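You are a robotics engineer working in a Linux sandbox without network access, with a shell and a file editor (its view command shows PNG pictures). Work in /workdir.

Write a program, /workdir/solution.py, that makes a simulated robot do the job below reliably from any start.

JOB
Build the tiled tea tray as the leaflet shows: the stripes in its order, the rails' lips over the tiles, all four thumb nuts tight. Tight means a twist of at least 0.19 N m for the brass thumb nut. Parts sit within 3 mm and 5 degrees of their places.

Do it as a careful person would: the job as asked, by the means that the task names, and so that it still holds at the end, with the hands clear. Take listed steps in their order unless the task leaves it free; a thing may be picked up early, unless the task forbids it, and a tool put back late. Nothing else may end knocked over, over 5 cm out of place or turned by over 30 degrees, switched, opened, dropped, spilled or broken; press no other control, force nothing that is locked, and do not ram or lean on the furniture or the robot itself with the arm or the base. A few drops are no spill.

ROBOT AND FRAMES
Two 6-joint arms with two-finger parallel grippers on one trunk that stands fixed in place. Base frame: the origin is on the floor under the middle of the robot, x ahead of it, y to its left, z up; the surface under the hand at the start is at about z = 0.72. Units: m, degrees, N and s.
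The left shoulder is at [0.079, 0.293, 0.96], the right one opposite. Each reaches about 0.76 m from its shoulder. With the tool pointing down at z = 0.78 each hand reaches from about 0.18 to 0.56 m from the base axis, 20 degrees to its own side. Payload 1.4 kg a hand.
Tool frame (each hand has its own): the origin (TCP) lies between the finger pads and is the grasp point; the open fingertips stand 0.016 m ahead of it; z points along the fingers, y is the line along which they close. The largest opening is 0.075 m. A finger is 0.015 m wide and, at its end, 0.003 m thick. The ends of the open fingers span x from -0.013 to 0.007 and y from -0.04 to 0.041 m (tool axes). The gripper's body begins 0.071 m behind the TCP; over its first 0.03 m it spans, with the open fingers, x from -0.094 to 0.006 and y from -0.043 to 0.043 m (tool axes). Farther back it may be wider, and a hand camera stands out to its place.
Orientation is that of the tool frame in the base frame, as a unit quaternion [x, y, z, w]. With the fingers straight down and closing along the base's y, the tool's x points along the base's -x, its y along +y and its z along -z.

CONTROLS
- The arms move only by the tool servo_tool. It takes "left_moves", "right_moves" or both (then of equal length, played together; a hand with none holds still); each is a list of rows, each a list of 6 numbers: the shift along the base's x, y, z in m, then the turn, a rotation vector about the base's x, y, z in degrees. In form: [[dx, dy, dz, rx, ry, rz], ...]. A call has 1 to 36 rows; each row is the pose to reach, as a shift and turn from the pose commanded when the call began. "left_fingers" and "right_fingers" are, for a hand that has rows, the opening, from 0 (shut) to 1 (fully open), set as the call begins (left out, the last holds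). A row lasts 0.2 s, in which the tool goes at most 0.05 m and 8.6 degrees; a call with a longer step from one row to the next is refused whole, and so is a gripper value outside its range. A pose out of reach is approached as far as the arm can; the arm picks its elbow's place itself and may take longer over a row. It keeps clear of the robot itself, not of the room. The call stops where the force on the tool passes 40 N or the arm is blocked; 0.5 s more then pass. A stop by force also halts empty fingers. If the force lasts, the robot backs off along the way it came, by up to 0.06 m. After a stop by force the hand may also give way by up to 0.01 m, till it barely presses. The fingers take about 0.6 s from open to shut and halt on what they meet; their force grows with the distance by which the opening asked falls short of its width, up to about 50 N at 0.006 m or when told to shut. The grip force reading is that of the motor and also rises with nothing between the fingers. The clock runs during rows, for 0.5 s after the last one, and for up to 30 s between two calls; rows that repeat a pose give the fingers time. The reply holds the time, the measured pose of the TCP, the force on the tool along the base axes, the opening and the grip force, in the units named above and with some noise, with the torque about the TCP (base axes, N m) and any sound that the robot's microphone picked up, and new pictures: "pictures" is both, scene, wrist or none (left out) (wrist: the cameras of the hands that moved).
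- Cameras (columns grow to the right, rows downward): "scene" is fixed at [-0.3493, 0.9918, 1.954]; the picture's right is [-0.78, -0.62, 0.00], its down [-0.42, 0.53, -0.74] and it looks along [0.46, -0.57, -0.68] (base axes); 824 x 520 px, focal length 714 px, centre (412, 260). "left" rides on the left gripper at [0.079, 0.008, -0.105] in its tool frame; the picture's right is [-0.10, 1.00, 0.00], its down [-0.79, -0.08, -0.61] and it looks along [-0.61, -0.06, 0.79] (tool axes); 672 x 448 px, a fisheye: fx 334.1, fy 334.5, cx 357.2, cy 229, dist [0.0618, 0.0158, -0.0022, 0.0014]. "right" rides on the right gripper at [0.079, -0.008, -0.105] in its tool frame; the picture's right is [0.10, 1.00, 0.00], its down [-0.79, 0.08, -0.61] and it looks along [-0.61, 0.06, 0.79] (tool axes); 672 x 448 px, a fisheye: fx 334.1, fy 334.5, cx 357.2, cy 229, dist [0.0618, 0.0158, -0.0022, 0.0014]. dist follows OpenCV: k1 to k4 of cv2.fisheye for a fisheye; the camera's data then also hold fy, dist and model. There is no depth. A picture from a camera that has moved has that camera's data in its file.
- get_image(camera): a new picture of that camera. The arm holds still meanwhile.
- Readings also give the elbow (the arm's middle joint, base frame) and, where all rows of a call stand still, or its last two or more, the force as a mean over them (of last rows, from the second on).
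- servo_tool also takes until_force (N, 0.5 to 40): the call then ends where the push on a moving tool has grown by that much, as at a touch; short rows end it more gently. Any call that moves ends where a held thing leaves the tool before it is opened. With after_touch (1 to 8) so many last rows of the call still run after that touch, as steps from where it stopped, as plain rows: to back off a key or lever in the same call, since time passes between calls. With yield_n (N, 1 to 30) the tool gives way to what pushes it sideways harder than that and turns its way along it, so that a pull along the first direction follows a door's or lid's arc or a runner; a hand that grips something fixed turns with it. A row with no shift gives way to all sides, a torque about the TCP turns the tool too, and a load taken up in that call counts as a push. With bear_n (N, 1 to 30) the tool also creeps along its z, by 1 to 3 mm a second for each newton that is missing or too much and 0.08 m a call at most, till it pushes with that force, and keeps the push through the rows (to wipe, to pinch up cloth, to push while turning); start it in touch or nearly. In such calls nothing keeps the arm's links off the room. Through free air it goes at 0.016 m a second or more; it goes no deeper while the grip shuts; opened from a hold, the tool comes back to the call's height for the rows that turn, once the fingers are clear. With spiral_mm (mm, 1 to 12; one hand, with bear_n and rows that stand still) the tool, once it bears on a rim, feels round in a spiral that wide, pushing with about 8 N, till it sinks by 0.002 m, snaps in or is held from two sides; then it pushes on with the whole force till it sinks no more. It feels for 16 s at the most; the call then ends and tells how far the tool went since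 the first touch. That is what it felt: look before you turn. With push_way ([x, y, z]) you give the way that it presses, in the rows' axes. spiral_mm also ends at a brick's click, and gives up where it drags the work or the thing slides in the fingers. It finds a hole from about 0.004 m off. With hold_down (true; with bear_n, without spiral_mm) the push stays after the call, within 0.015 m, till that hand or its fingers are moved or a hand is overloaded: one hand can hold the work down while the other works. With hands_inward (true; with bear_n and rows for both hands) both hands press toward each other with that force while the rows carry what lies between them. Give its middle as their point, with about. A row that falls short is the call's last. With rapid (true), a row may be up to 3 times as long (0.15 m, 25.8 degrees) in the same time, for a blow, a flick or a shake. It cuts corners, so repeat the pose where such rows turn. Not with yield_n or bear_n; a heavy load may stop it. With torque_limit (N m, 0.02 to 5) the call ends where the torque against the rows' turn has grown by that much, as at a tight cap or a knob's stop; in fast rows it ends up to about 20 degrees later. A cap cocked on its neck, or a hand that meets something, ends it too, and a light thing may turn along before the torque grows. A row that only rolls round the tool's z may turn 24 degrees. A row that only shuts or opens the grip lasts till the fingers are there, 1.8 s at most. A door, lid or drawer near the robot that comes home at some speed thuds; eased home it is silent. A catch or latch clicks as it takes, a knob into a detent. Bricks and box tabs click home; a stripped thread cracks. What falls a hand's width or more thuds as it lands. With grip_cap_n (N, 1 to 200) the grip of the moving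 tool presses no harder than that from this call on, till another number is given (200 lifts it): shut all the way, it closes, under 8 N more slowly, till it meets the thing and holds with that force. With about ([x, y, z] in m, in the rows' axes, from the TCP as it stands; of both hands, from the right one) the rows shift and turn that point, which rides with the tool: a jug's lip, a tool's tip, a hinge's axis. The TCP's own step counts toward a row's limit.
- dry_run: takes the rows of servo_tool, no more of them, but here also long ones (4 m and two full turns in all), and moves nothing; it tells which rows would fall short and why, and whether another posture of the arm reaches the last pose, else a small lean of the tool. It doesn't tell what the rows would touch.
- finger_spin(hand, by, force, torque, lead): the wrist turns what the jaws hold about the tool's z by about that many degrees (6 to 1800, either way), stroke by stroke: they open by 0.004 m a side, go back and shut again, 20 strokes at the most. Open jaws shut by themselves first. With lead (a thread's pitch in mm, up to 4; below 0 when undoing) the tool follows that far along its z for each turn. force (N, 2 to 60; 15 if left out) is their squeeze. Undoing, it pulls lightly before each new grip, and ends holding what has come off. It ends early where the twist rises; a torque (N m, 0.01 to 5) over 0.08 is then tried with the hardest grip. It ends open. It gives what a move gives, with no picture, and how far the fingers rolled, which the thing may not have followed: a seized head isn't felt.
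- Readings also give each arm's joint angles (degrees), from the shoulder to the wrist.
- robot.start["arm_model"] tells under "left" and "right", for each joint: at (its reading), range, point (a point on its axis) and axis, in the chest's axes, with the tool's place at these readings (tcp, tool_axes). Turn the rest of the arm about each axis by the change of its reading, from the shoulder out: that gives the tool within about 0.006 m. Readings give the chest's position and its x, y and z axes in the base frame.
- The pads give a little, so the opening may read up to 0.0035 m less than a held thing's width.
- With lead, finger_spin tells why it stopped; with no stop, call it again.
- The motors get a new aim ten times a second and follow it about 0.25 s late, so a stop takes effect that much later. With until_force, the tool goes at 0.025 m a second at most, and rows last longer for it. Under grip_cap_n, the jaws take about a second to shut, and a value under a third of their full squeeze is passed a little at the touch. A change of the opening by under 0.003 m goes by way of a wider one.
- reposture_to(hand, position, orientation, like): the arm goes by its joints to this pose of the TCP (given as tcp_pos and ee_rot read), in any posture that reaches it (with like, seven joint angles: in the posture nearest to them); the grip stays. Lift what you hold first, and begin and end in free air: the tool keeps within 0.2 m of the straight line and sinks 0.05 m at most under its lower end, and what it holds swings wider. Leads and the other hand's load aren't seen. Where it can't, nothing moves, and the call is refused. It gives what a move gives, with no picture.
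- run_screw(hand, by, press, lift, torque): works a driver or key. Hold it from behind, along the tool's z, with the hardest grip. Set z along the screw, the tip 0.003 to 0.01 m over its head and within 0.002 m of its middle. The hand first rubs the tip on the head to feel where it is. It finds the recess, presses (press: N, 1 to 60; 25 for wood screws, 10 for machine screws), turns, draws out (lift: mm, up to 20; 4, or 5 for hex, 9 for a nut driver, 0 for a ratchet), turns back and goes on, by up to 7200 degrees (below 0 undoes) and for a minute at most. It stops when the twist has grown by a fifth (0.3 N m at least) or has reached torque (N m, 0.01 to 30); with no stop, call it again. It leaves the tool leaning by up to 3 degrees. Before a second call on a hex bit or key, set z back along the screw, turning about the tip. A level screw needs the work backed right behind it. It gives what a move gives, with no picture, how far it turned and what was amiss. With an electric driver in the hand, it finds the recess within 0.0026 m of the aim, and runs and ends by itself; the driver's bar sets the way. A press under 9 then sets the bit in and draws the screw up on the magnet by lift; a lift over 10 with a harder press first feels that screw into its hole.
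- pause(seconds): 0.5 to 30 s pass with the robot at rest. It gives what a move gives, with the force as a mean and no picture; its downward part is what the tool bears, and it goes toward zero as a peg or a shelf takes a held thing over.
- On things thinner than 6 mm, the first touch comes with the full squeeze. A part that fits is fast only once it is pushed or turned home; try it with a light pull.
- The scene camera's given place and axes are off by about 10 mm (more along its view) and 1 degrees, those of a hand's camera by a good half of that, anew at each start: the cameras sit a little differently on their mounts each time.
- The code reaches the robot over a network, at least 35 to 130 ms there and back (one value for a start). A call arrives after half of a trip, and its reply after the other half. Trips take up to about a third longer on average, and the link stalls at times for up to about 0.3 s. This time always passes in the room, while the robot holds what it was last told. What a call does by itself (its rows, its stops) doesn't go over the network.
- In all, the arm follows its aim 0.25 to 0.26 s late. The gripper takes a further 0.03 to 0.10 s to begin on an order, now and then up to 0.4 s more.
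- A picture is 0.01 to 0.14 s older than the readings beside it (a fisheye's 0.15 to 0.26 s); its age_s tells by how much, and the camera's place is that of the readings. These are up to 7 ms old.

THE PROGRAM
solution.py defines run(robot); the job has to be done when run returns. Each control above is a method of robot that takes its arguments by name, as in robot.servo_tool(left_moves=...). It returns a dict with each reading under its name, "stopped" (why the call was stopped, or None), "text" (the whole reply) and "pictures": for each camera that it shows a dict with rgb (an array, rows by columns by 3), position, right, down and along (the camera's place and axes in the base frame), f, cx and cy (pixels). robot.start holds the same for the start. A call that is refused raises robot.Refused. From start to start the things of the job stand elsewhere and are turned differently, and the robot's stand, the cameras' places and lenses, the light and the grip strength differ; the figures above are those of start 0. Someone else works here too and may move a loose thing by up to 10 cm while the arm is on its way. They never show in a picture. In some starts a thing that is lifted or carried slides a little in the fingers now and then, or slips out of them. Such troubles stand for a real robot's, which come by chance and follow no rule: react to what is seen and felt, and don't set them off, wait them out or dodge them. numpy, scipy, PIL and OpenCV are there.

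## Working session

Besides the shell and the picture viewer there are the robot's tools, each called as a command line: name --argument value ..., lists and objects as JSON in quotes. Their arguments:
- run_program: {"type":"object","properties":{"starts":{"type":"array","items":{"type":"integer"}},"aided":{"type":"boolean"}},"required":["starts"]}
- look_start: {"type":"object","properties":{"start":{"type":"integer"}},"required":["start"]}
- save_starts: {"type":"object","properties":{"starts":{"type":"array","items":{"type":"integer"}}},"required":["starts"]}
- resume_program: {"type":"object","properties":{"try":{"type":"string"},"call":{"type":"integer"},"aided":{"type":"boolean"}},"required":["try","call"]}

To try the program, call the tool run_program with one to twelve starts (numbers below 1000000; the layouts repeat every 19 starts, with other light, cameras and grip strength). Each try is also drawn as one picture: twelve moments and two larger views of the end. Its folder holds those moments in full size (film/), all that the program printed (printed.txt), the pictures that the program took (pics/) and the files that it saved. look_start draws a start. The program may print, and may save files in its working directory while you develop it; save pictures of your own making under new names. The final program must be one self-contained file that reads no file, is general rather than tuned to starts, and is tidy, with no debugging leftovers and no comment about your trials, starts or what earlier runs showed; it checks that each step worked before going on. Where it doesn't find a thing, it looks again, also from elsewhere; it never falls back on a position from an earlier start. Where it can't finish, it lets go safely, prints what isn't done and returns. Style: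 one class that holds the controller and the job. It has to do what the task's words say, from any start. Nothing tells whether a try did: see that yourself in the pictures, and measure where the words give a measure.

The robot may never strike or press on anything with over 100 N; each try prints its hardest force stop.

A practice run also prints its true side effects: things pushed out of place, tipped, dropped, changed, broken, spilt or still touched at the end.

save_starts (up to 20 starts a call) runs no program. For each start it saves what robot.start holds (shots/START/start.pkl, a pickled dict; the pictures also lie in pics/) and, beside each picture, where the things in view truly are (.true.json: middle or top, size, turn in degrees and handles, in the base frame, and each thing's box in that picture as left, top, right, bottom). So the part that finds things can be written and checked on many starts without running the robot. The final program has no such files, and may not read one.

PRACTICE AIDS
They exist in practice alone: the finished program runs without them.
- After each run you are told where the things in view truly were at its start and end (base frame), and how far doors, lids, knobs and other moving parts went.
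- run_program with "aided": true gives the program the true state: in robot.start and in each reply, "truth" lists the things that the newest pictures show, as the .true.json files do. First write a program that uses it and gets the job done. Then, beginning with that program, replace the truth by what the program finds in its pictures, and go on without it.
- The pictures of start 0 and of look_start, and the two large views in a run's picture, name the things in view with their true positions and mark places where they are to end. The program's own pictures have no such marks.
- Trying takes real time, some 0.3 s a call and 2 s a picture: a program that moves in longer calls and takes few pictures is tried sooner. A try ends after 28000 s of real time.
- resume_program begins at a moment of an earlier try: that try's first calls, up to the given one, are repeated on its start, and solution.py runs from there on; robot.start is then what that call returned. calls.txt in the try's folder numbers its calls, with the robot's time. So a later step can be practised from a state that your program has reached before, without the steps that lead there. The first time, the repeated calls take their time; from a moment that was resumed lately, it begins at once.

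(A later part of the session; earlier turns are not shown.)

```bash
cd /workdir; cat src/h_job.py
```

```text
    # ------------------------------------------------------------ finding lost things

    def views_of(self, place, distance, yaws=(-30, 30), at_board=None):
        """Looks at a place from different sides."""
        arm, views = self.nearest_arm(rigid(place)), []
        for yaw in yaws:
            goal = self.viewpoint(arm, place, yaw * DEG, 12 * DEG, distance)
            if goal is not None:
                reply = self.travel(arm, goal, gap=0, rest=3, picture=True)
                views.append(self.look(arm, reply, at_board=at_board))
        return views

    def search(self, name, last=None):
        """Looks for a missing part: round its last pose, then all over the table.  A find counts for
        less where one has proved false before; a doubtful one serves only if there is no better."""
        way, doubts = -1 if name[0] == 'tile' else 1, []
        places = [] if last is None else [np.r_[last[:2, 3], TABLE]]
        hints = [(name, *place[:2], yaw_of(last)) for place in places]
        places += list(apply(self.board.pose, [(side * u, v, 0) for side in (way, -way) for u, v in (
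            (0.33, -0.08), (0.1, 0.2), (0.3, 0.2), (0.44, 0.04), (0.28, 0.06), (0.08, -0.07))]))
        for place in places:
            views = self.views_of(place, 0.24, at_board=self.over_board(rigid(place), 0.03))
            plans = [plan_view(views, self.board.pose, (0.21, 0.14), TABLE + FLOOR + 2 * TILE_HEIGHT),
                     plan_view(views, rigid(place), (0.24, 0.24))]
            guesses = hints + [guess for plan in plans if plan.seen.mean() > 0.2
                               for guess in guess_places(plan, self.missing(), self.things())]
            found = find_parts(views, guesses, self.missing(), self.things(), self.mats) if views else []
            for part in found:
                part.merit -= 0.06 * sum(overlap(part, ghost) > 0.5 for ghost in self.ghosts)
            self.parts += [part for part in found if not doubtful(part)]
            dbg('scan', place * 1000, 'found', *[x for p in found for x in (name_of(p), where(p.pose), p.merit)], 'missing', self.missing())  #dbg
            dbg_save(self, 'scan', views, place)  #dbg
            doubts += [part for part in found if (part.kind, part.colour) == name]
            if not all(map(doubtful, doubts)):
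                return
        if not doubts:
            raise RuntimeError(f'a {name[0]} is not to be found')
        self.parts.append(max(doubts, key=lambda part: part.merit))
        self.parts[-1].sure = True

    def find_again(self, part):
        self.parts = without(self.parts, part)
        self.search((part.kind, part.colour), part.pose)

    def find_board_again(self):
        """Finds the board, with all that lies on it, after it has been moved."""
        arm = self.nearest_arm(self.board.pose)
        views = [self.develop(shot) for shot in self.photograph(arm, [((0, 0), yaw, 10, 0.33) for yaw in (-35, 35)], None)]
        load = [thing for thing in self.things() if thing is not arm.held and self.over_board(thing.pose)]
        motion = find_moved(views, self.board, load)
        dbg('board again', motion is not None and mmdeg(difference(motion @ self.board.pose, self.board.pose)))  #dbg
        if motion is None:
            raise RuntimeError('the board is not to be found')
        self.shift_board(motion)

    def put_aside(self, arm):
        """Lays the held part on the board within easy reach: on the tiles, or else far from the next ones."""
        part = arm.held
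        if part.kind == 'nut' or part.merit < 0.3:
            arm.grip = arm.first_grip
        spots = np.array([spot @ turn for spot in self.staging_spots(part) for turn in symmetries(part)]).reshape(-1, 4, 4)
        tools, places = spots @ inverse(arm.grip), inverse(self.board.pose) @ spots
        room, away = self.room(arm, tools), np.where(places[:, 2, 3] > FLOOR + 0.005, 0.2, places[:, 0, 3])
        best = np.argsort(-np.minimum(room, 10 * DEG) - away + (room < 0))[:min(60, (room > 0).sum())]
        best = best[hand_clear(tools[best], grip_width(part) + 2 * PLAY, self.others())]
        if len(best):
            self.stage(arm, places[best[0]])
        else:
            self.put_back(arm)

    def put_back(self, arm):
        """Lays the held part down where it was picked up."""
        self.travel(arm, raised(arm.picked_at, 0.003), rest=3, may_stop=True)
        arm.held = None
        self.withdraw(arm)

    def withdraw(self, arm):
        """Lifts the hand clear, with its load if it still has one."""
        if arm.held and arm.gap < grip_width(arm.held) - 0.006:
            self.lost, arm.held = arm.held, None
        if not arm.parked:
            arm.fix = np.eye(4)
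            self.move(arm, gap=0 if arm.held else arm.gap + 0.008, rest=3, grip_cap_n=200, may_stop=True)
            self.move(arm, self.lifted(arm, self.tool(arm), self.safe_height(arm)), pace=0.3)

    def recover(self):
        """After a mishap: lifts and empties the hands, and finds again what fell or was not in its place."""
        for arm in self.workers:
            self.withdraw(arm)
        lost, self.lost = self.lost, None
        if lost is self.board:
            self.find_board_again()
        for arm in self.workers:
            if arm.held:
                self.put_aside(arm)
        if lost and lost is not self.board:
            self.ghosts.append(lost)
            self.find_again(lost)

    # ------------------------------------------------------------ the tiles

    def fitted(self, kind):
        return [part for part in self.parts if part.kind == kind and part.place is not None]

    def part_at(self, kind, place):
        """The part that has been fitted at the place, or None."""
        return next((part for part in self.fitted(kind) if norm((part.place - place)[:3, 3]) < MM), None)

    def choose(self, kind, colour):
        """The loose part of that kind that lies on the board, else the surest and nearest to an arm."""
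        def best():
            parts = [part for part in self.parts if (part.kind, part.colour) == (kind, colour) and part.place is None]
            return min(parts, default=None, key=lambda part: (
                not self.over_board(part.pose), doubtful(part), self.remoteness(part)))

        if best() is None:
            self.search((kind, colour))
        elif doubtful(best()):
            self.find_again(best())
        return best()

    def inspect(self, parts, spots):
        """Measures parts from two sides of each spot on the board, their heights and tilts too."""
        views = sum((self.views_of(apply(self.board.pose, spot), 0.2, (-35, 35), True) for spot in spots), [])
        near = [thing for thing in self.things() if self.over_board(thing.pose)]
        for part in parts:
            part.merit = fit_seated(views, part, without(near, part))
        free = [movable(view, freedom_of(1, 1, 1, 0.3, 0.3, 0.3), self.board.pose[:3, 3]) for view in views]
        free += [movable(part, seated_freedom(part)) for part in parts]
        polish(views, near, free, widths=(2, 1.3, 1))
        for part in parts:
            part.merit = clearness(views, part, without(near, part))
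            dbg('INSPECT', name_of(part), part.merit, mmdeg(self.miss(part, part.place)))  #dbg
        dbg_save(self, 'inspect', views)  #dbg

    def insert(self, arm, place):
        """No finger fits between two tiles.  So the tile comes down pitched and beside its neighbour,
        slides to its place, and is set against the pocket's far wall; let go, its near end drops in."""
        tile, far = arm.held, -np.sign(inverse(arm.grip)[0, 0])
        crowding = [apply(inverse(self.board.pose) @ other.pose, footprint(other))[:, 0].max()
                    - (place[0, 3] - tile.size[1] / 2) for other in self.fitted('tile')]
        aside, high = 0.0035 + max([0.0] + crowding), 0.0048

        def pitched(ahead, right=0.0):
            return rigid((right, 0, 0)) @ place @ rigid((far * ahead, 0, 0)) @ dip(inverse(arm.grip))

        def far_end():
            """How far the tile's far lower edge is beyond the pocket's wall, and how high over its floor."""
            x, _, z = apply(inverse(self.board.pose @ place) @ tile.pose, (far * TILE_LENGTH / 2, 0, 0))
            return far * x - TILE_LENGTH / 2 - MM, z

        self.bring(arm, pitched(-0.004, aside), 0.018)
        self.look(arm, self.move(arm, self.offer(arm, pitched(-0.004, aside), high), pace=0.3, rest=3, picture=True), at_board=True)
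        for _ in range(3):
            self.line_up(arm, pitched(-0.004), high, (1.5, 0.7, 1.6))
            for _ in range(5):
                if far_end()[1] > 0.0008:
                    self.correct(arm, self.offer(arm, pitched(-0.004), -MM))
                    dbg('down', np.array(far_end()) / MM)  #dbg
            ahead = far * (self.board.pose @ place)[:3, 0] * (0.002 - far_end()[0])
            commands = [rigid(ahead * k / 4) @ arm.command for k in (1, 2, 3, 4, 4)]
            self.look(arm, self.servo(arm, commands, picture=True), firm=True)
            self.line_up(arm, pitched(0.001), 0.0003, (1.4, 0.9, 1.8), 3)
            dbg('insert', mmdeg(self.miss(tile, pitched(0.001))), np.array(far_end()) / MM)  #dbg
            if far_end()[0] < 0.0014:
                break
        tile.place = place
        self.release(arm, place, 0.003)

    def lay_tile(self, index):
        """Lays a tile in its place, and has a closer look at it unless it plainly lies well."""
        tile = self.part_at('tile', stripe_place(index))
        if tile is None:
            arm, place = self.fetch(('tile', STRIPES[index]), stripe_place(index))
            tile = arm.held
            self.insert(arm, place)
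            off, tile.play = self.miss(tile, tile.place), 0.8
            dbg('TILE', index, 'merit', tile.merit, mmdeg(off))  #dbg
            if tile.merit > 0.62 and (np.abs(off[:2]) < (0.002, 0.0016)).all() and tile.pose[2, 2] > 1 - 1e-9:
                return
        self.seat_tiles([tile], [tile.place[:3, 3]])

    def seat_tiles(self, tiles, spots):
        """Sees that the tiles lie flat in the pocket, and pushes down those that ride on an edge."""
        for _ in range(4):
            self.inspect(tiles, spots)
            for tile in tiles:
                if tile.merit < 0.4 or np.abs(self.miss(tile, tile.place)[:2]).max() > 0.012:
                    self.lost = tile
                    raise RuntimeError('a tile is not in its place')
            riding = [tile for tile in tiles if highest_side(tile)[2] > TABLE + FLOOR + 0.002]
            for tile in without(tiles, *riding):
                tile.pose = flat_pose(*tile.pose[:2, 3], TABLE + FLOOR, yaw_of(tile.pose))
            if not riding:
                return
            for tile in riding:
                foot = highest_side(tile)
                way = unit((tile.pose[:3, 3] - foot) * (1, 1, 0))
                below = ground_height(foot - np.outer((0.002, 0.005, 0.008), way), self.others(tile)).max()
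                distance = np.clip(difference(self.board.pose @ tile.place, tile.pose)[:3] @ way, MM, 0.01)
                self.push(tile, foot + TILE_HEIGHT * tile.pose[:3, 2], way, distance + 0.002, below + 0.0025)
                tile.pose = rigid(0.7 * distance * way) @ flat_pose(*tile.pose[:2, 3], TABLE + FLOOR, yaw_of(tile.pose))
        raise RuntimeError('a tile does not lie flat')

    def check_tiles(self):
        tiles = self.fitted('tile')
        self.seat_tiles(tiles, [(-0.07, 0, FLOOR), (0.07, 0, FLOOR)])
        for tile in tiles:
            tile.play = 0.15

    # ------------------------------------------------------------ the rails, bars and nuts

    def hole_shifts(self, part, place):
        holes = np.outer(HOLES[part.kind], (1, 0, 0))
        return apply(part.pose, holes) - apply(self.board.pose @ place, holes)

    def hole_heights(self, part, place):
        """How high the part's holes are over their seats."""
        return self.hole_shifts(part, place)[:, 2]

    def hole_offsets(self, part, place):
        """How far the part's holes are beside their studs."""
        return norm(self.hole_shifts(part, place)[:, :2])

    def level_over(self, arm, place, height):
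        """Holds the part well above its studs, so that it can come straight down on them."""
        self.hold_at(arm, place, height)
        self.line_up(arm, place, height, (2.5, 2.5, 2.5), 3)

    def find_studs(self, arm, place, top, depths):
        """Lets the held part down where its holes most likely meet the studs, till all go over them
        to those depths.  Each miss tells more of where they are.  The studs' tips are top over the seat."""
        part, errors = arm.held, possible_errors(inverse(arm.grip))
        odds = np.ones(len(errors))
        for _ in range(10):
            options = errors[:300]
            along, across, turn = -options[(chances(part, errors - options[:, None], 0.5 * MM).prod(-1) @ odds).argmax()]
            aim = place @ flat_pose(along, across, 0, turn)
            self.hold_at(arm, aim, top + 0.004)
            if not self.line_up(arm, aim, top + 0.004, (0.7, 0.7, 1.4)) and self.hole_offsets(part, aim).max() > 0.003:
                self.move(arm, raised(self.tool(arm), 0.012), pace=0.2)
                self.level_over(arm, aim, top + 0.014)
                continue
            for depth in depths:
                self.hold_at(arm, aim, top - depth, 0.07)
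                over = self.hole_heights(part, place) < top - 0.4 * depth
                dbg('PECK', part.kind, 'aim', np.r_[along / MM, across / MM, turn / DEG], 'at', mmdeg(self.miss(part, place, top)),  #dbg
                    'ends', (self.hole_heights(part, place) - top) / MM, over)  #dbg
                if not over.all():
                    break
            else:
                return aim
            likely = chances(part, errors + self.miss(part, place)[[0, 1, 5]], 0.4 * MM)
            odds *= (0.1 + np.where(over, likely, 1 - likely)).prod(-1)
        raise RuntimeError(f'the {part.kind} does not go over its studs')

    def thread(self, kind, place):
        """Lowers a rail or a bar over its two studs.  A rail is drawn outward, to pass the tiles' ends."""
        part = self.part_at(kind, place)
        if part is None:
            arm, place = self.fetch((kind, None), place)
            part, top, outward = arm.held, STUD_TOP - place[2, 3], unit(place[:3, 3] * (1, 1, 0))
            self.bring(arm, rigid(-0.025 * outward) @ place, top + 0.014)
            self.level_over(arm, place, top + 0.012)
            aim = rigid(0.003 * outward * (kind == 'rail')) @ self.find_studs(arm, place, top, (0.009, top / 2 + 0.003))
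            self.move(arm, self.offer(arm, aim, 0.4 * top), self.offer(arm, aim, 0.003), pace=0.1, rest=2)
            part.place = place
            self.release(arm, place, rise=0.04)
            dbg('THREAD end', part.merit, mmdeg(self.miss(part, place)))  #dbg
        self.inspect([part], apply(part.place, np.outer(HOLES[kind], (0.85, 0, 0))))
        off = self.miss(part, part.place)
        if part.merit < 0.35 or norm(off[:2]) > 0.003 or self.hole_heights(part, part.place).max() > 0.003:
            self.lost = part if part.merit < 0.35 else None
            part.place = None
            raise RuntimeError(f'the {kind} is not seated')
        part.pose, part.play = flat_pose(*part.pose[:2, 3], TABLE + place[2, 3], yaw_of(part.pose)), 0.3

    def set_nut(self, place):
        """Puts a nut on its stud.  A touch beside the hole first tells just how high the stud's tip is."""
        top = STUD_TOP - place[2, 3]
        arm, place = self.fetch(('nut', None), place, top)
        nut = arm.held
        self.bring(arm, place, top + 0.018)
        beside = place @ rigid(0.0052 * unit(arm.grip[1, :3] * (1, 1, 0)))
        self.hold_at(arm, beside, top + 0.004)
        self.hold_at(arm, beside, top - 0.0045, 0.07)
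        felt = self.hole_heights(nut, place)[0]
        dbg('NUT reference', (felt - top) / MM, mmdeg(self.miss(nut, beside, top)))  #dbg
        self.move(arm, self.offer(arm, beside, top + 0.004), pace=0.2)
        self.find_studs(arm, place, np.clip(felt, top - 0.0025, top + 0.0025), (0.008,))
        arm.held, nut.place, nut.play = None, place, 0.6
        nut.pose = raised(self.board.pose @ place, self.hole_heights(nut, place)[0] + top - felt)
        self.move(arm, gap=grip_width(nut) + 2 * PLAY, rest=2)

    def plan_stroke(self, nut):
        """The arm, and its grips in the order of the turn, for the longest stroke round the nut."""
        plans = []
        for arm, tilt in itertools.product(self.workers, (15, 8, 22, 0, 30, -8, -15, -22, -30)):
            outward = nut.pose[:2, 3] - arm.foot[:2, 3]
            yaws = np.arctan2(outward[1], outward[0]) - yaw_of(nut.pose) + np.linspace(80, -80, 17) * DEG
            grips = np.array([nut_grip(yaw / DEG, tilt) for yaw in yaws])
            tools = self.board.pose @ nut.place @ grips
            good = self.room(arm, tools) > 5 * DEG
            good[good] = hand_clear(tools[good], grip_width(nut) + 0.009, self.others(nut))
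            plans.append(Record(arm=arm, grips=grips[longest_run(good)], tilt=tilt))
        plan = max(plans, key=lambda plan: len(plan.grips) - abs(plan.tilt - 14) / 8 + 2 * (not plan.arm.parked))
        if len(plan.grips) < 3:
            raise RuntimeError('the nut is out of reach')
        dbg('STROKE', plan.arm.side, plan.tilt, len(plan.grips))  #dbg
        return plan.arm, plan.grips

    def swing(self, arm, nut, goal, gap, **options):
        """Sets the fingers, then takes the hand quickly round the nut to that grip."""
        turn = wrap(yaw_of(nut.pose @ goal) - yaw_of(self.tool(arm)))
        count = int(abs(turn) / (20 * DEG)) + 1
        commands = [self.reading_for(arm, nut.pose @ about(2, turn * (index / count - 1)) @ goal) for index in range(count + 1)]
        return self.servo(arm, [arm.command] * 2 + commands + commands[-1:], gap, rapid=True, **options)

    def gauge_nut(self, arm, nut, reply):
        """How high the nut on its stud still is over its seat."""
        view = self.look(arm, reply, at_board=True)
        height = self.hole_heights(nut, nut.place)[0]
        nut.merit = clearness([view], nut, [])
        dbg('NUT', nut.merit, mmdeg(self.miss(nut, nut.place))[:3])  #dbg
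        nut.pose = raised(self.board.pose @ nut.place, max(height, 0))
        return height

    def twist(self, arm, nut):
        """Turns the hand a step clockwise round the nut.  Returns the torque that it then bears."""
        pivot = self.read_point(arm, nut.pose[:3, 3])
        commands = [nudged(arm.command, np.r_[0, 0, 0, -angle * DEG * UP], pivot) for angle in (3, 6, 6, 6)]
        return self.servo(arm, commands)[f'{arm.side}_moment'][2]

    def twist_tight(self, arm, nut, grips):
        """Turns the nut step by step with a firm grip.  Tells whether it takes enough torque: once
        with the whole margin, or steadily with half of it while the fingers slip."""
        start = nut.pose @ grips[max(len(grips) // 2 - 4, 0)]
        self.move(arm, start, rest=2)
        self.correct(arm, start)
        idle, spare = np.clip(self.twist(arm, nut), 0.03, 0.12), [-TIGHT]
        self.move(arm, gap=0, grip_cap_n=40, rest=4)
        while len(spare) < min(11, 1.6 * len(grips) - 1) and spare[-1] < TWIST_MARGIN:
            spare.append(self.twist(arm, nut) - idle - TIGHT)
        dbg('TWIST idle', idle, np.array(spare[1:]) * 100 + 19)  #dbg
        self.move(arm, gap=grip_width(nut) + 0.008, grip_cap_n=200, rest=3)
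        return spare[-1] >= TWIST_MARGIN or min(spare[-4:]) > TWIST_MARGIN / 2

    def run_down(self, arm, nut, grips):
        """Spins the nut with a light grip till it resists or sinks no more, then twists it tight."""
        heights, resists = [], False
        for _ in range(MOST_STROKES):
            reply = self.swing(arm, nut, grips[0], grip_width(nut) + 0.008, picture=True)
            heights.append(self.gauge_nut(arm, nut, reply))
            stalled = len(heights) > 4 and np.mean(heights[-5:-3]) - np.mean(heights[-2:]) < 0.0003
            if (resists or stalled) and heights[-1] < 0.003:
                resists = False
                if self.twist_tight(arm, nut, grips):
                    return
                heights = heights[-1:]
            else:
                goal = raised(grips[-1], -0.0015 * (len(heights) < 4 and heights[-1] > 0.003))
                resists = self.swing(arm, nut, goal, 0.018, grip_cap_n=16, torque_limit=0.1, may_stop=True)['stopped']
        raise RuntimeError('a nut does not get tight')

    def screw(self, place):
        """Sets a nut on its stud and turns it tight."""
        if self.part_at('nut', place) is None:
            self.set_nut(place)
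        nut = self.part_at('nut', place)
        arm, grips = self.plan_stroke(nut)
        middle = grips[len(grips) // 2]
        reply = self.travel(arm, raised(nut.pose @ middle, 0.016), gap=grip_width(nut) + 2 * PLAY, rest=3, picture=True)
        self.gauge_nut(arm, nut, reply)
        if nut.merit < 0.3:
            self.lost = nut
            raise RuntimeError('a nut has left its stud')
        self.move(arm, nut.pose @ middle, pace=0.3)
        self.run_down(arm, nut, grips)
        self.gauge_nut(arm, nut, self.move(arm, raised(self.tool(arm), HOVER), pace=0.4, rest=3, picture=True))
        nut.play = 0.3

    # ------------------------------------------------------------ the job

    def steps(self):
        """The leaflet's steps: what each one is, and the method and arguments that do it."""
        steps = [('the survey of the kit', self.survey)]
        steps += [(f'tile {index + 1}', self.lay_tile, index) for index in range(len(STRIPES))]
        steps += [('the check of the tiles', self.check_tiles)]
        steps += [(f'the {name} rail', self.thread, 'rail', flat_pose(0, v * STUD_V, FRAME_TOP, np.pi * (v > 0)))
                  for name, v in (('front', -1), ('back', 1))]
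        steps += [(f'the {name} bar', self.thread, 'bar', flat_pose(u * STUD_U, 0, FRAME_TOP + RAIL_HEIGHT, np.pi / 2))
                  for name, u in (('left', -1), ('right', 1))]
        seats = [flat_pose(u, v, FRAME_TOP + RAIL_HEIGHT + BAR_HEIGHT, 0) for u, v in STUDS]
        return steps + [(f'nut {index + 1}', self.screw, seat) for index, seat in enumerate(seats)]

    def persist(self, step, *arguments):
        """Does a step, and again after each mishap, up to a limit.  Returns the last mishap if all fail."""
        mishap = None
        for _ in range(ATTEMPTS):
            try:
                if mishap:
                    self.recover()
                step(*arguments)
                return None
            except (RuntimeError, self.robot.Refused) as error:
                dbg('TROUBLE', error)  #dbg
                mishap = error
        return mishap

    def retire(self, arm):
        """Lays down what the hand still holds, and takes it out of the way."""
        self.withdraw(arm)
        if arm.held:
            self.put_back(arm)
        self.park(arm)

    def build(self):
        """Does the job, or as much of it as can be done, and ends with the hands empty and clear."""
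        steps = self.steps()
        for index, (_, *step) in enumerate(steps):
            dbg('STEP', index, _)  #dbg
            dbg_save(self, 'step%d' % index)  #dbg
            mishap = self.persist(*step)
            if mishap:
                print(f'Gave up, as {mishap}.  Not done:', ', '.join(name for name, *_ in steps[index:]))
                break
        else:
            print('The tray is built.')
        for arm in self.workers:
            self.lost = None
            if self.persist(self.retire, arm):
                print(f'The {arm.side} hand could not be taken out of the way.')


def run(robot):
    TrayBuilder(robot).build()
```

```bash
cd /workdir; cat src/g_handling.py
```

```text
    # ------------------------------------------------------------ looking

    def others(self, *parts):
        """Everything that the hand could meet, apart from those parts."""
        held = [arm.held for arm in self.arms.values()]
        return without(self.things() + self.mats + self.clutter + self.snags, *parts, *held)

    def over_board(self, pose, margin=0.0):
        return (np.abs(apply(inverse(self.board.pose), pose[:3, 3])[:2]) < self.board.size[:2] / 2 + margin).all()

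    def look(self, arm, reply=None, focus=None, at_board=None, firm=False):
        """Corrects the tool's pose on a picture, and measures the held part and the parts nearby.
        The focus is a part that may lie a few millimetres off; its merit is noted.  A firm look
        keeps close to the last one that wasn't, as it must where the hand's load hides much."""
        reply = reply or self.move(arm, rest=2, picture=True)
        old = self.tool(arm)  #dbg
        arm.fix = arm.sure_fix if firm else np.eye(4)
        view, tool = self.view_of(arm, reply), self.tool(arm)
        if arm.held:
            self.fit_held(arm, view)
            mask_part(view, arm.held)
        if at_board is None:
            at_board = firm or self.over_board(focus.pose if focus else tool, 0.01)
        pivot = np.r_[tool[:2, 3], TABLE + 0.02]
        around = [thing for thing in without(self.things(), arm.held)
                  if norm(thing.pose[:3, 3] - pivot) < 0.2 + thing.size[0] / 2 + (thing is self.board)]
        near = [thing for thing in around if self.over_board(thing.pose) == at_board]
        anchors = [thing for thing in near if thing.play < 0.5 or not at_board]
        freedom = freedom_of(1, 1, 0.4, 0.12, 0.12, 0.15) if firm else freedom_of(2, 2, 1.2, 0.3, 0.3, 0.4)
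        camera = movable(view, freedom, pivot)
        share = register(view, anchors, around, freedom, pivot, 8 if firm else 12)
        if firm and share is not None and share < 0.42:
            dbg('firm look fails', share)  #dbg
            return self.look(arm, at_board=True)
        if at_board and not firm and share is not None:
            self.follow_board(view, camera[3], share, anchors, around, pivot)
        if focus:
            focus.merit = fit_loose([view], focus, self.others(focus), without(around, focus), 2.0, 12)
            settle_part(focus, self.others(focus))
        unsure = [part for part in near if part.play > 0]
        free = [movable(part, part_freedom(part)) for part in unsure]
        polish([view], near, [camera, *free], without(around, *near), (2.0, 1.3, 1.0))
        for part, _, _, before in free:
            if part is not focus and (part.play < 0.5 or clearness([view], part, without(around, part)) < 0.5):
                part.pose = before
        arm.fix = view.pose @ inverse(true_tool(arm.foot, arm.errors, arm.read) @ arm.mount)
        arm.sure_fix = arm.sure_fix if firm else arm.fix
        if arm.held:
            arm.held.pose = self.tool(arm) @ arm.grip
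        dbg_look(self, arm, view, old, focus, around, share, firm)  #dbg
        return view

    def follow_board(self, view, expected, share, anchors, around, pivot):
        """A view that is farther from its expected pose than the arm errs means that the board has slid."""
        random = np.random.default_rng(0)
        for _ in range(8):
            if share < 0.54:
                start = nudged(expected, freedom_of(5, 5, 2, 0.5, 0.5, 1) @ random.normal(size=6), pivot)
                wide = Record(**dict(vars(view), pose=start))
                register(wide, anchors, around, freedom_of(6, 6, 2, 0.5, 0.5, 2), pivot, 30)
                better = register(wide, anchors, around, freedom_of(2, 2, 2, 0.6, 0.6, 0.6), pivot, 6) or 0.0
                dbg('wide register', share, better)  #dbg
                if better > max(share + 0.08, 0.45):
                    view.pose, share = wide.pose, better
        if share < 0.38:
            self.lost = self.board
            raise RuntimeError('the board is not where it was')
        step = difference(expected, view.pose, pivot) * (1, 1, 0, 0, 0, 1)
        if share > 0.5 and (norm(step[:2]) > 0.004 or abs(step[5]) > DEG):
            dbg('board slid', mmdeg(step))  #dbg
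            slide = nudged(np.eye(4), 0.8 * step, pivot)
            view.pose = slide @ view.pose
            self.shift_board(slide)

    def shift_board(self, motion):
        """Notes that the board has moved, with all that lies on it."""
        for thing in [thing for thing in self.things() if self.over_board(thing.pose)]:
            thing.pose = motion @ thing.pose

    def fit_held(self, arm, view):
        """Measures how the held part sits in the fingers: as it was gripped, or else as it has slid."""
        part, tool = arm.held, self.tool(arm)
        pivot, turns, tries = apply(tool, (0, 0, TIP - 0.003)), part.kind != 'nut', []
        for grip, slide, swing, reach in ((arm.first_grip, 1.2, 1.0, 9), (arm.grip, 5.0, 5.0, 24)):
            part.pose = tool @ grip
            shift_to_edges([view], part, [], freedom_of(slide, 0.3, 0.4 * slide, 0, swing, 0.4 * turns, axes=part.pose), reach, pivot)
            freedom = freedom_of(1.2, 0.3, 0.5, 0.2, 0.8, 0.4 * turns, axes=part.pose)
            polish([view], [part], [movable(part, freedom, pivot)])
            tries.append((clearness([view], part, []) - 0.08 * len(tries), part.pose))
            if tries[0][0] > 0.65:
                break
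        part.merit, part.pose = max(tries, key=lambda attempt: attempt[0])
        arm.grip = inverse(tool) @ part.pose

    # ------------------------------------------------------------ planning

    def strain(self, arm, part, pose, grips, play=None):
        """What each grip costs the arm on the part at that pose (infinite where it can't be had), and
        the best turn of the part for it.  With a play, the open hand must also stay clear of things."""
        turns = symmetries(part)
        tools = pose @ turns[:, None] @ grips
        room = np.minimum(self.room(arm, tools), self.room(arm, raised(tools, HOVER)) + 3 * DEG)
        roll = self.postures(arm, tools)[0][..., 5]
        costs = np.maximum(1 - room / (12 * DEG), 0) * 2 + (roll / 2) ** 2 + (self.stretch(arm, tools) / (8 * DEG)) ** 2
        costs[room < 1.5 * DEG] = np.inf
        if play:
            turn, grip = np.nonzero(np.isfinite(costs))
            costs[turn, grip] += np.where(grips_clear(part, pose @ turns[turn], grips[grip], play, self.others(part)), 0, np.inf)
        return costs.min(0), turns[costs.argmin(0)]

    def carries(self, arm, part, start, goal, grips, careful=True):
        """The cheapest way for the arm to take the part from one pose to another, or None."""
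        costs, turns = self.strain(arm, part, start, grips.poses, careful * PLAY)
        good = np.flatnonzero(np.isfinite(costs))
        if not len(good):
            return None
        more, last = self.strain(arm, part, goal, grips.ends[good], careful * PLAY / 2)
        total = grips.costs[good] + costs[good] + more
        best = total.argmin()
        if np.isinf(total[best]):
            return None
        return Record(arm=arm, cost=total[best], turn=turns[good[best]], last=last[best],
                      grip=grips.poses[good[best]], hold=grips.holds[good[best]])

    def cheapest(self, part, start, goal, grips, careful=True):
        plans = [self.carries(arm, part, start, goal, grips, careful) for arm in self.workers]
        return min(filter(None, plans), key=lambda plan: plan.cost, default=None)

    def staging_spots(self, part):
        """Level poses on the board where the part may be put down for a new grip."""
        things, spots = self.others(part), []
        yaws = (0,) if part.kind == 'nut' else np.arange(0, 2 * np.pi / len(symmetries(part)), 15 * DEG)
        for u, v, yaw in itertools.product(np.arange(-0.1, 0.11, 0.025), (-0.035, 0, 0.035), yaws):
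            spot = level_spot(part, *apply(self.board.pose, (u, v, 0))[:2], yaw_of(self.board.pose) + yaw, things)
            if spot is not None and spot[2, 3] < TABLE + FLOOR + TILE_HEIGHT + 0.002:
                spots.append(spot)
        return spots

    def plan_carry(self, part, goal):
        """The next carry on the part's way to the goal: there at once, or to a spot for a new grip."""
        grips = grips_on(part)
        square = some_grips(grips, grips.square)
        if part.kind == 'tile':
            square.ends = np.array([dip(pose) @ pose for pose in square.poses])
        direct = None if leans(part) else self.cheapest(part, part.pose, goal, square)
        if direct:
            direct.spot = None
            if direct.cost < 4.5:
                return direct
        costs = np.min([self.strain(arm, part, part.pose, grips.poses, PLAY)[0] for arm in self.workers], 0) + grips.costs
        order = np.argsort(costs)[:min(np.isfinite(costs).sum(), 80)]
        if not len(order):
            return None
        first, routes = some_grips(grips, order), []
        for spot in self.staging_spots(part):
            legs = [self.cheapest(part, part.pose, spot, first, False), self.cheapest(part, spot, goal, square, False)]
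            if all(legs):
                routes.append((legs[0].cost + legs[1].cost + 6 * norm((spot - self.board.pose)[:2, 3]), spot))
        for cost, spot in sorted(routes, key=lambda route: route[0])[:20]:
            if direct and direct.cost < cost + 2.5:
                break
            plan = self.cheapest(part, part.pose, spot, first)
            if plan and self.cheapest(part, spot, goal, square):
                plan.spot = spot
                return plan
        return direct

    # ------------------------------------------------------------ picking and putting

    def hover(self, part, plan):
        """Brings the open hand over the part and measures it.  Tells whether the plan still holds."""
        before, goal = part.pose, raised(part.pose @ plan.turn @ plan.grip, HOVER)
        self.look(plan.arm, self.travel(plan.arm, goal, gap=opening(part, plan.grip), rest=3, picture=True), part)
        if part.merit < 0.35:
            self.lost = part
            raise RuntimeError(f'the {part.kind} is not where it was')
        step, pose = difference(part.pose, before), raised(part.pose @ plan.turn, MM)
        clear = grips_clear(part, pose[None], plan.grip[None], PLAY - MM / 2, self.others(part))[0]
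        return clear and norm(step[:3]) < 0.007 and norm(step[3:]) < 8 * DEG

    def descend(self, arm, grasp, depth):
        """Lowers the open hand to the grasp.  Tells whether it gets deep enough: the fingers may
        come to rest on the ground a little early, but not on the top of anything."""
        self.move(arm, raised(grasp, 0.012), grasp, pace=0.4, rest=2)
        for index in range(3):
            step = difference(grasp, self.tool(arm))
            resting = difference(arm.read, arm.command)[2] > 0.0035 and arm.force[2] > 6
            if resting or norm(step[:2]) < 0.0015 and abs(step[2]) < 0.0006:
                break
            self.correct(arm, grasp)
        return depth + difference(grasp, self.tool(arm))[2] > 0.0015

    def pick(self, part, plan):
        """Grips the part below the hand as planned, and lifts it clear."""
        arm, width, grasp = plan.arm, grip_width(part), part.pose @ plan.turn @ plan.grip
        tips = apply(grasp, [(0, way * arm.gap / 2, TIP) for way in (-1, 1)])
        top = apply(part.pose, part.size[2] / 2 * UP)[2] + part.size[2] / 2
        if not self.descend(arm, grasp, top - tips[:, 2].mean()):
            self.lost = part
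            self.snags += [block('snag', rigid(tip), [box(0.003, 0.003, 0, 0.004)]) for tip in tips]
            raise RuntimeError(f'something beside the {part.kind} is in the way of the fingers')
        self.move(arm, gap=0, rest=3)
        dbg('gripped', name_of(part), 'gap', arm.gap / MM, 'of', width / MM)  #dbg
        if not width - 0.004 < arm.gap < width + 0.012:
            self.lost = part
            raise RuntimeError(f'the fingers missed the {part.kind}')
        planned = inverse(plan.turn @ plan.grip)
        slip = difference(inverse(self.tool(arm)) @ part.pose, planned) * (1, 0, 1, 0, 1, 0)
        arm.first_grip = nudged(inverse(plan.turn @ plan.hold), slip)
        arm.held, arm.grip, arm.picked_at = part, arm.first_grip, self.tool(arm)
        part.place, part.play, part.sure, self.snags = None, 1.5, True, []
        self.move(arm, raised(self.tool(arm), 0.015), pace=0.25)

    def offer(self, arm, place, height=0.0):
        """The tool's pose that holds the part so high over a place on the board."""
        return raised(self.board.pose @ place @ inverse(arm.grip), height)

    def miss(self, part, place, height=0.0):
        """How far a part is from so high over its place: shifts and turns along its own axes."""
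        return difference(inverse(raised(self.board.pose @ place, height)) @ part.pose, np.eye(4))

    def bring(self, arm, place, height):
        """Carries the held part to so high over the place, and looks."""
        self.look(arm, self.travel(arm, self.offer(arm, place, height), rest=3, picture=True), at_board=True)
        if arm.held.merit < 0.25:
            raise RuntimeError(f'the {arm.held.kind} sits askew in the fingers')

    def hold_at(self, arm, place, height, pace=0.3):
        """Takes the held part a short way, to so high over the place, and looks."""
        self.look(arm, self.move(arm, self.offer(arm, place, height), pace=pace, rest=3, picture=True), firm=True)

    def line_up(self, arm, place, height, tolerances, tries=6):
        """Brings the held part from nearly to just so high over the place.  Tells whether it comes
        within about the tolerances (mm along, across and up)."""
        lever = arm.held.size[0] / 2 * (arm.held.kind != 'nut')
        for index in range(tries + 1):
            off = np.abs(self.miss(arm.held, place, height))
            dbg('line_up', mmdeg(self.miss(arm.held, place, height)))  #dbg
            if (off[:3] + lever * np.array([0, 0.7 * off[5], 0.5 * off[4]]) < np.multiply(tolerances, MM + index * MM / 7)).all():
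                return True
            if index == tries or index > 1 and norm(difference(arm.read, arm.command)[:2]) > 0.009:
                return False
            self.look(arm, self.correct(arm, self.offer(arm, place, height), picture=True), firm=True)

    def release(self, arm, place, play=PLAY, rise=HOVER):
        """Lets go over the place, lifts the hand and measures where the part has come to lie."""
        part, arm.held = arm.held, None
        self.move(arm, gap=grip_width(part) + 2 * play, rest=2)
        part.pose = flat_pose(*part.pose[:2, 3], TABLE + place[2, 3], yaw_of(part.pose))
        here = self.tool(arm)
        reply = self.move(arm, raised(here, 0.008), self.lifted(arm, here, here[2, 3] + rise), pace=0.5, rest=3, picture=True)
        self.look(arm, reply, part, at_board=True)

    def stage(self, arm, place):
        """Lays the held part down on the board; it is let go a little higher if its pose is in doubt."""
        self.look(arm, self.travel(arm, self.offer(arm, place, 0.018), rest=3, picture=True), at_board=True)
        doubt = arm.held.kind == 'nut' or arm.held.merit < 0.3 or self.room(arm, self.offer(arm, place)) < 0
        if doubt:
            arm.grip = arm.first_grip
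        self.move(arm, self.offer(arm, place, 0.003 if doubt else 0.0005), pace=0.2, rest=2, may_stop=True)
        self.release(arm, place)

    def advance(self, part, place, height):
        """One step toward holding the part so high over its place on the board.  If it is the last,
        returns the arm and the place, turned as the part will lie."""
        plan = self.plan_carry(part, raised(self.board.pose @ place, height))
        if plan is None:
            self.make_reachable(part)
        elif self.hover(part, plan):
            dbg_plan(part, plan)  #dbg
            turn = plan.last @ inverse(plan.turn)
            self.pick(part, plan)
            if plan.spot is None:
                return plan.arm, place @ turn
            self.stage(plan.arm, inverse(self.board.pose) @ plan.spot @ turn)
            if part.kind == 'nut' and part.merit < 0.68:
                self.find_again(part)
        return None

    def make_reachable(self, part):
        """Rakes a part that no hand can grip, or else takes a nearer neighbour out of the way."""
        if self.rake(part):
            return
        around = apply(part.pose, footprint(part, 0.035))
        neighbours = [other for other in self.parts if other.place is None and other.kind == part.kind
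                      and self.remoteness(other) < self.remoteness(part) and ground_height(around, [other]).max() > TABLE]
        if not neighbours:
            self.lost = part
            raise RuntimeError(f'the {part.kind} is out of reach')
        other = neighbours[0]
        plan = self.cheapest(other, other.pose, raised(other.pose, HOVER), some_grips(grips_on(other), slice(None)))
        if plan is None:
            self.make_reachable(other)
        elif self.hover(other, plan):
            self.pick(other, plan)
            self.put_aside(plan.arm)

    def fetch(self, name, place, height=0.0):
        """Gets a part of that kind and colour into a hand, as advance() tells it."""
        for _ in range(14):
            holding = self.advance(self.choose(*name), place, height)
            if holding:
                return holding
        raise RuntimeError(f'no grip on the {name[0]} serves')

    # ------------------------------------------------------------ pushing

    def ease(self, part, pose, grips):
        """How far from its limits an arm stays in the best grip that it has room for on the part there."""
        poses = np.repeat(pose @ symmetries(part), len(grips), 0)
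        grips = np.tile(grips, (len(symmetries(part)), 1, 1))
        room = np.max([self.room(arm, poses @ grips) for arm in self.workers
                       if arm is self.nearest_arm(pose) or self.distance(arm, pose) < 0.7], 0)
        best = np.argsort(-room)[:min(100, (room > 0).sum())]
        return room[best[grips_clear(part, poses[best], grips[best], PLAY, self.others(part))]].max(initial=0.0)

    def rake(self, part):
        """Makes the first of up to three pushes after which the part can be gripped, if there are such."""
        grips, things = grips_on(part).poses, self.others(part)
        offsets = np.abs(grips @ (0, 0, TIP, 1))[:, 0]
        grips = grips[offsets > offsets.max() - 0.012]
        best, needed = None, min(self.ease(part, part.pose, grips), 5 * DEG) - DEG
        for levels in ([(0.3, 0.6, 1)], [(0.5, 1)] * 2, [(1,), (1,), (0.5, 1)]):
            routes = [[]]
            for shares in levels:
                routes = [route + [push] for route in routes
                          for push in pushes_on(part, route[-1].pose if route else part.pose, things, shares)
                          if route or self.plan_push(part, *push.stroke)]
            rated = [(min(self.ease(part, route[-1].pose, grips), 14 * DEG)
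                      - sum(2 * DEG + 0.3 * push.stroke[2] for push in route), route) for route in routes]
            for merit, route in sorted(rated, key=lambda pair: -pair[0]):
                if merit > needed and all(self.plan_push(part, *push.stroke) for push in route[1:]):
                    best, needed = route, merit
            if best and needed > 4 * DEG:
                break
        if best:
            dbg('RAKE', name_of(part), where(part.pose), 'merit', needed / DEG, *[where(push.pose) for push in best])  #dbg
            self.push(part, *best[0].stroke)
            part.pose = best[0].pose
            self.find_again(part)
        return bool(best)

    def plan_push(self, part, point, way, distance, tip_height):
        """The cheapest arm and tool pose with which to push the part from that point, or None."""
        poses, costs = push_poses(part, point, way, tip_height)
        path = [rigid(way * along + UP * up) for along, up in ((-PLAY, 0), (distance, 0), (distance / 2, 0), (-PLAY, 0.016))]
        plans = []
        for arm in self.workers:
            room = np.min([self.room(arm, shift @ poses) for shift in path], 0)
            total = np.where(room > DEG, costs + 2 * np.maximum(1 - room / (12 * DEG), 0), np.inf)
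            good = np.argsort(total)[:min(40, np.isfinite(total).sum())]
            for shift in path[:3]:
                good = good[hand_clear(shift @ poses[good], 0.0, self.others(part))]
            plans += [Record(arm=arm, pose=poses[index], cost=total[index]) for index in good[:1]]
        return min(plans, key=lambda plan: plan.cost, default=None)

    def push(self, part, point, way, distance, tip_height):
        """Pushes a part with the shut fingers; the point is on its upper edge."""
        plan = self.plan_push(part, point, way, distance, tip_height)
        if plan is None:
            raise RuntimeError(f'the fingers can not get at the {part.kind}')
        arm, seen = plan.arm, part.pose
        dbg('PUSH', name_of(part), arm.side, point * 1000, way, distance / MM, 'cost', plan.cost)  #dbg

        def at(along, up=0.0):
            moved = (apply(part.pose @ inverse(seen), point) - point) * (1, 1, 0)
            return rigid(moved + way * along + UP * up) @ plan.pose

        self.look(arm, self.travel(arm, at(-PLAY, 0.016), gap=0, rest=3, picture=True), part)
        if 0 < part.merit < 0.2 and part.place is None:
            self.lost = part
            raise RuntimeError(f'the {part.kind} is not where it was')
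        self.move(arm, at(-PLAY), pace=0.25, rest=2)
        self.correct(arm, at(-PLAY))
        self.move(arm, at(distance), pace=0.15, rest=2)
        for _ in range(3):
            if difference(at(distance), self.tool(arm))[:3] @ way > MM:
                self.correct(arm, at(distance))
        self.move(arm, at(distance - 0.004), at(distance - 0.006, 0.016), pace=0.3)
```

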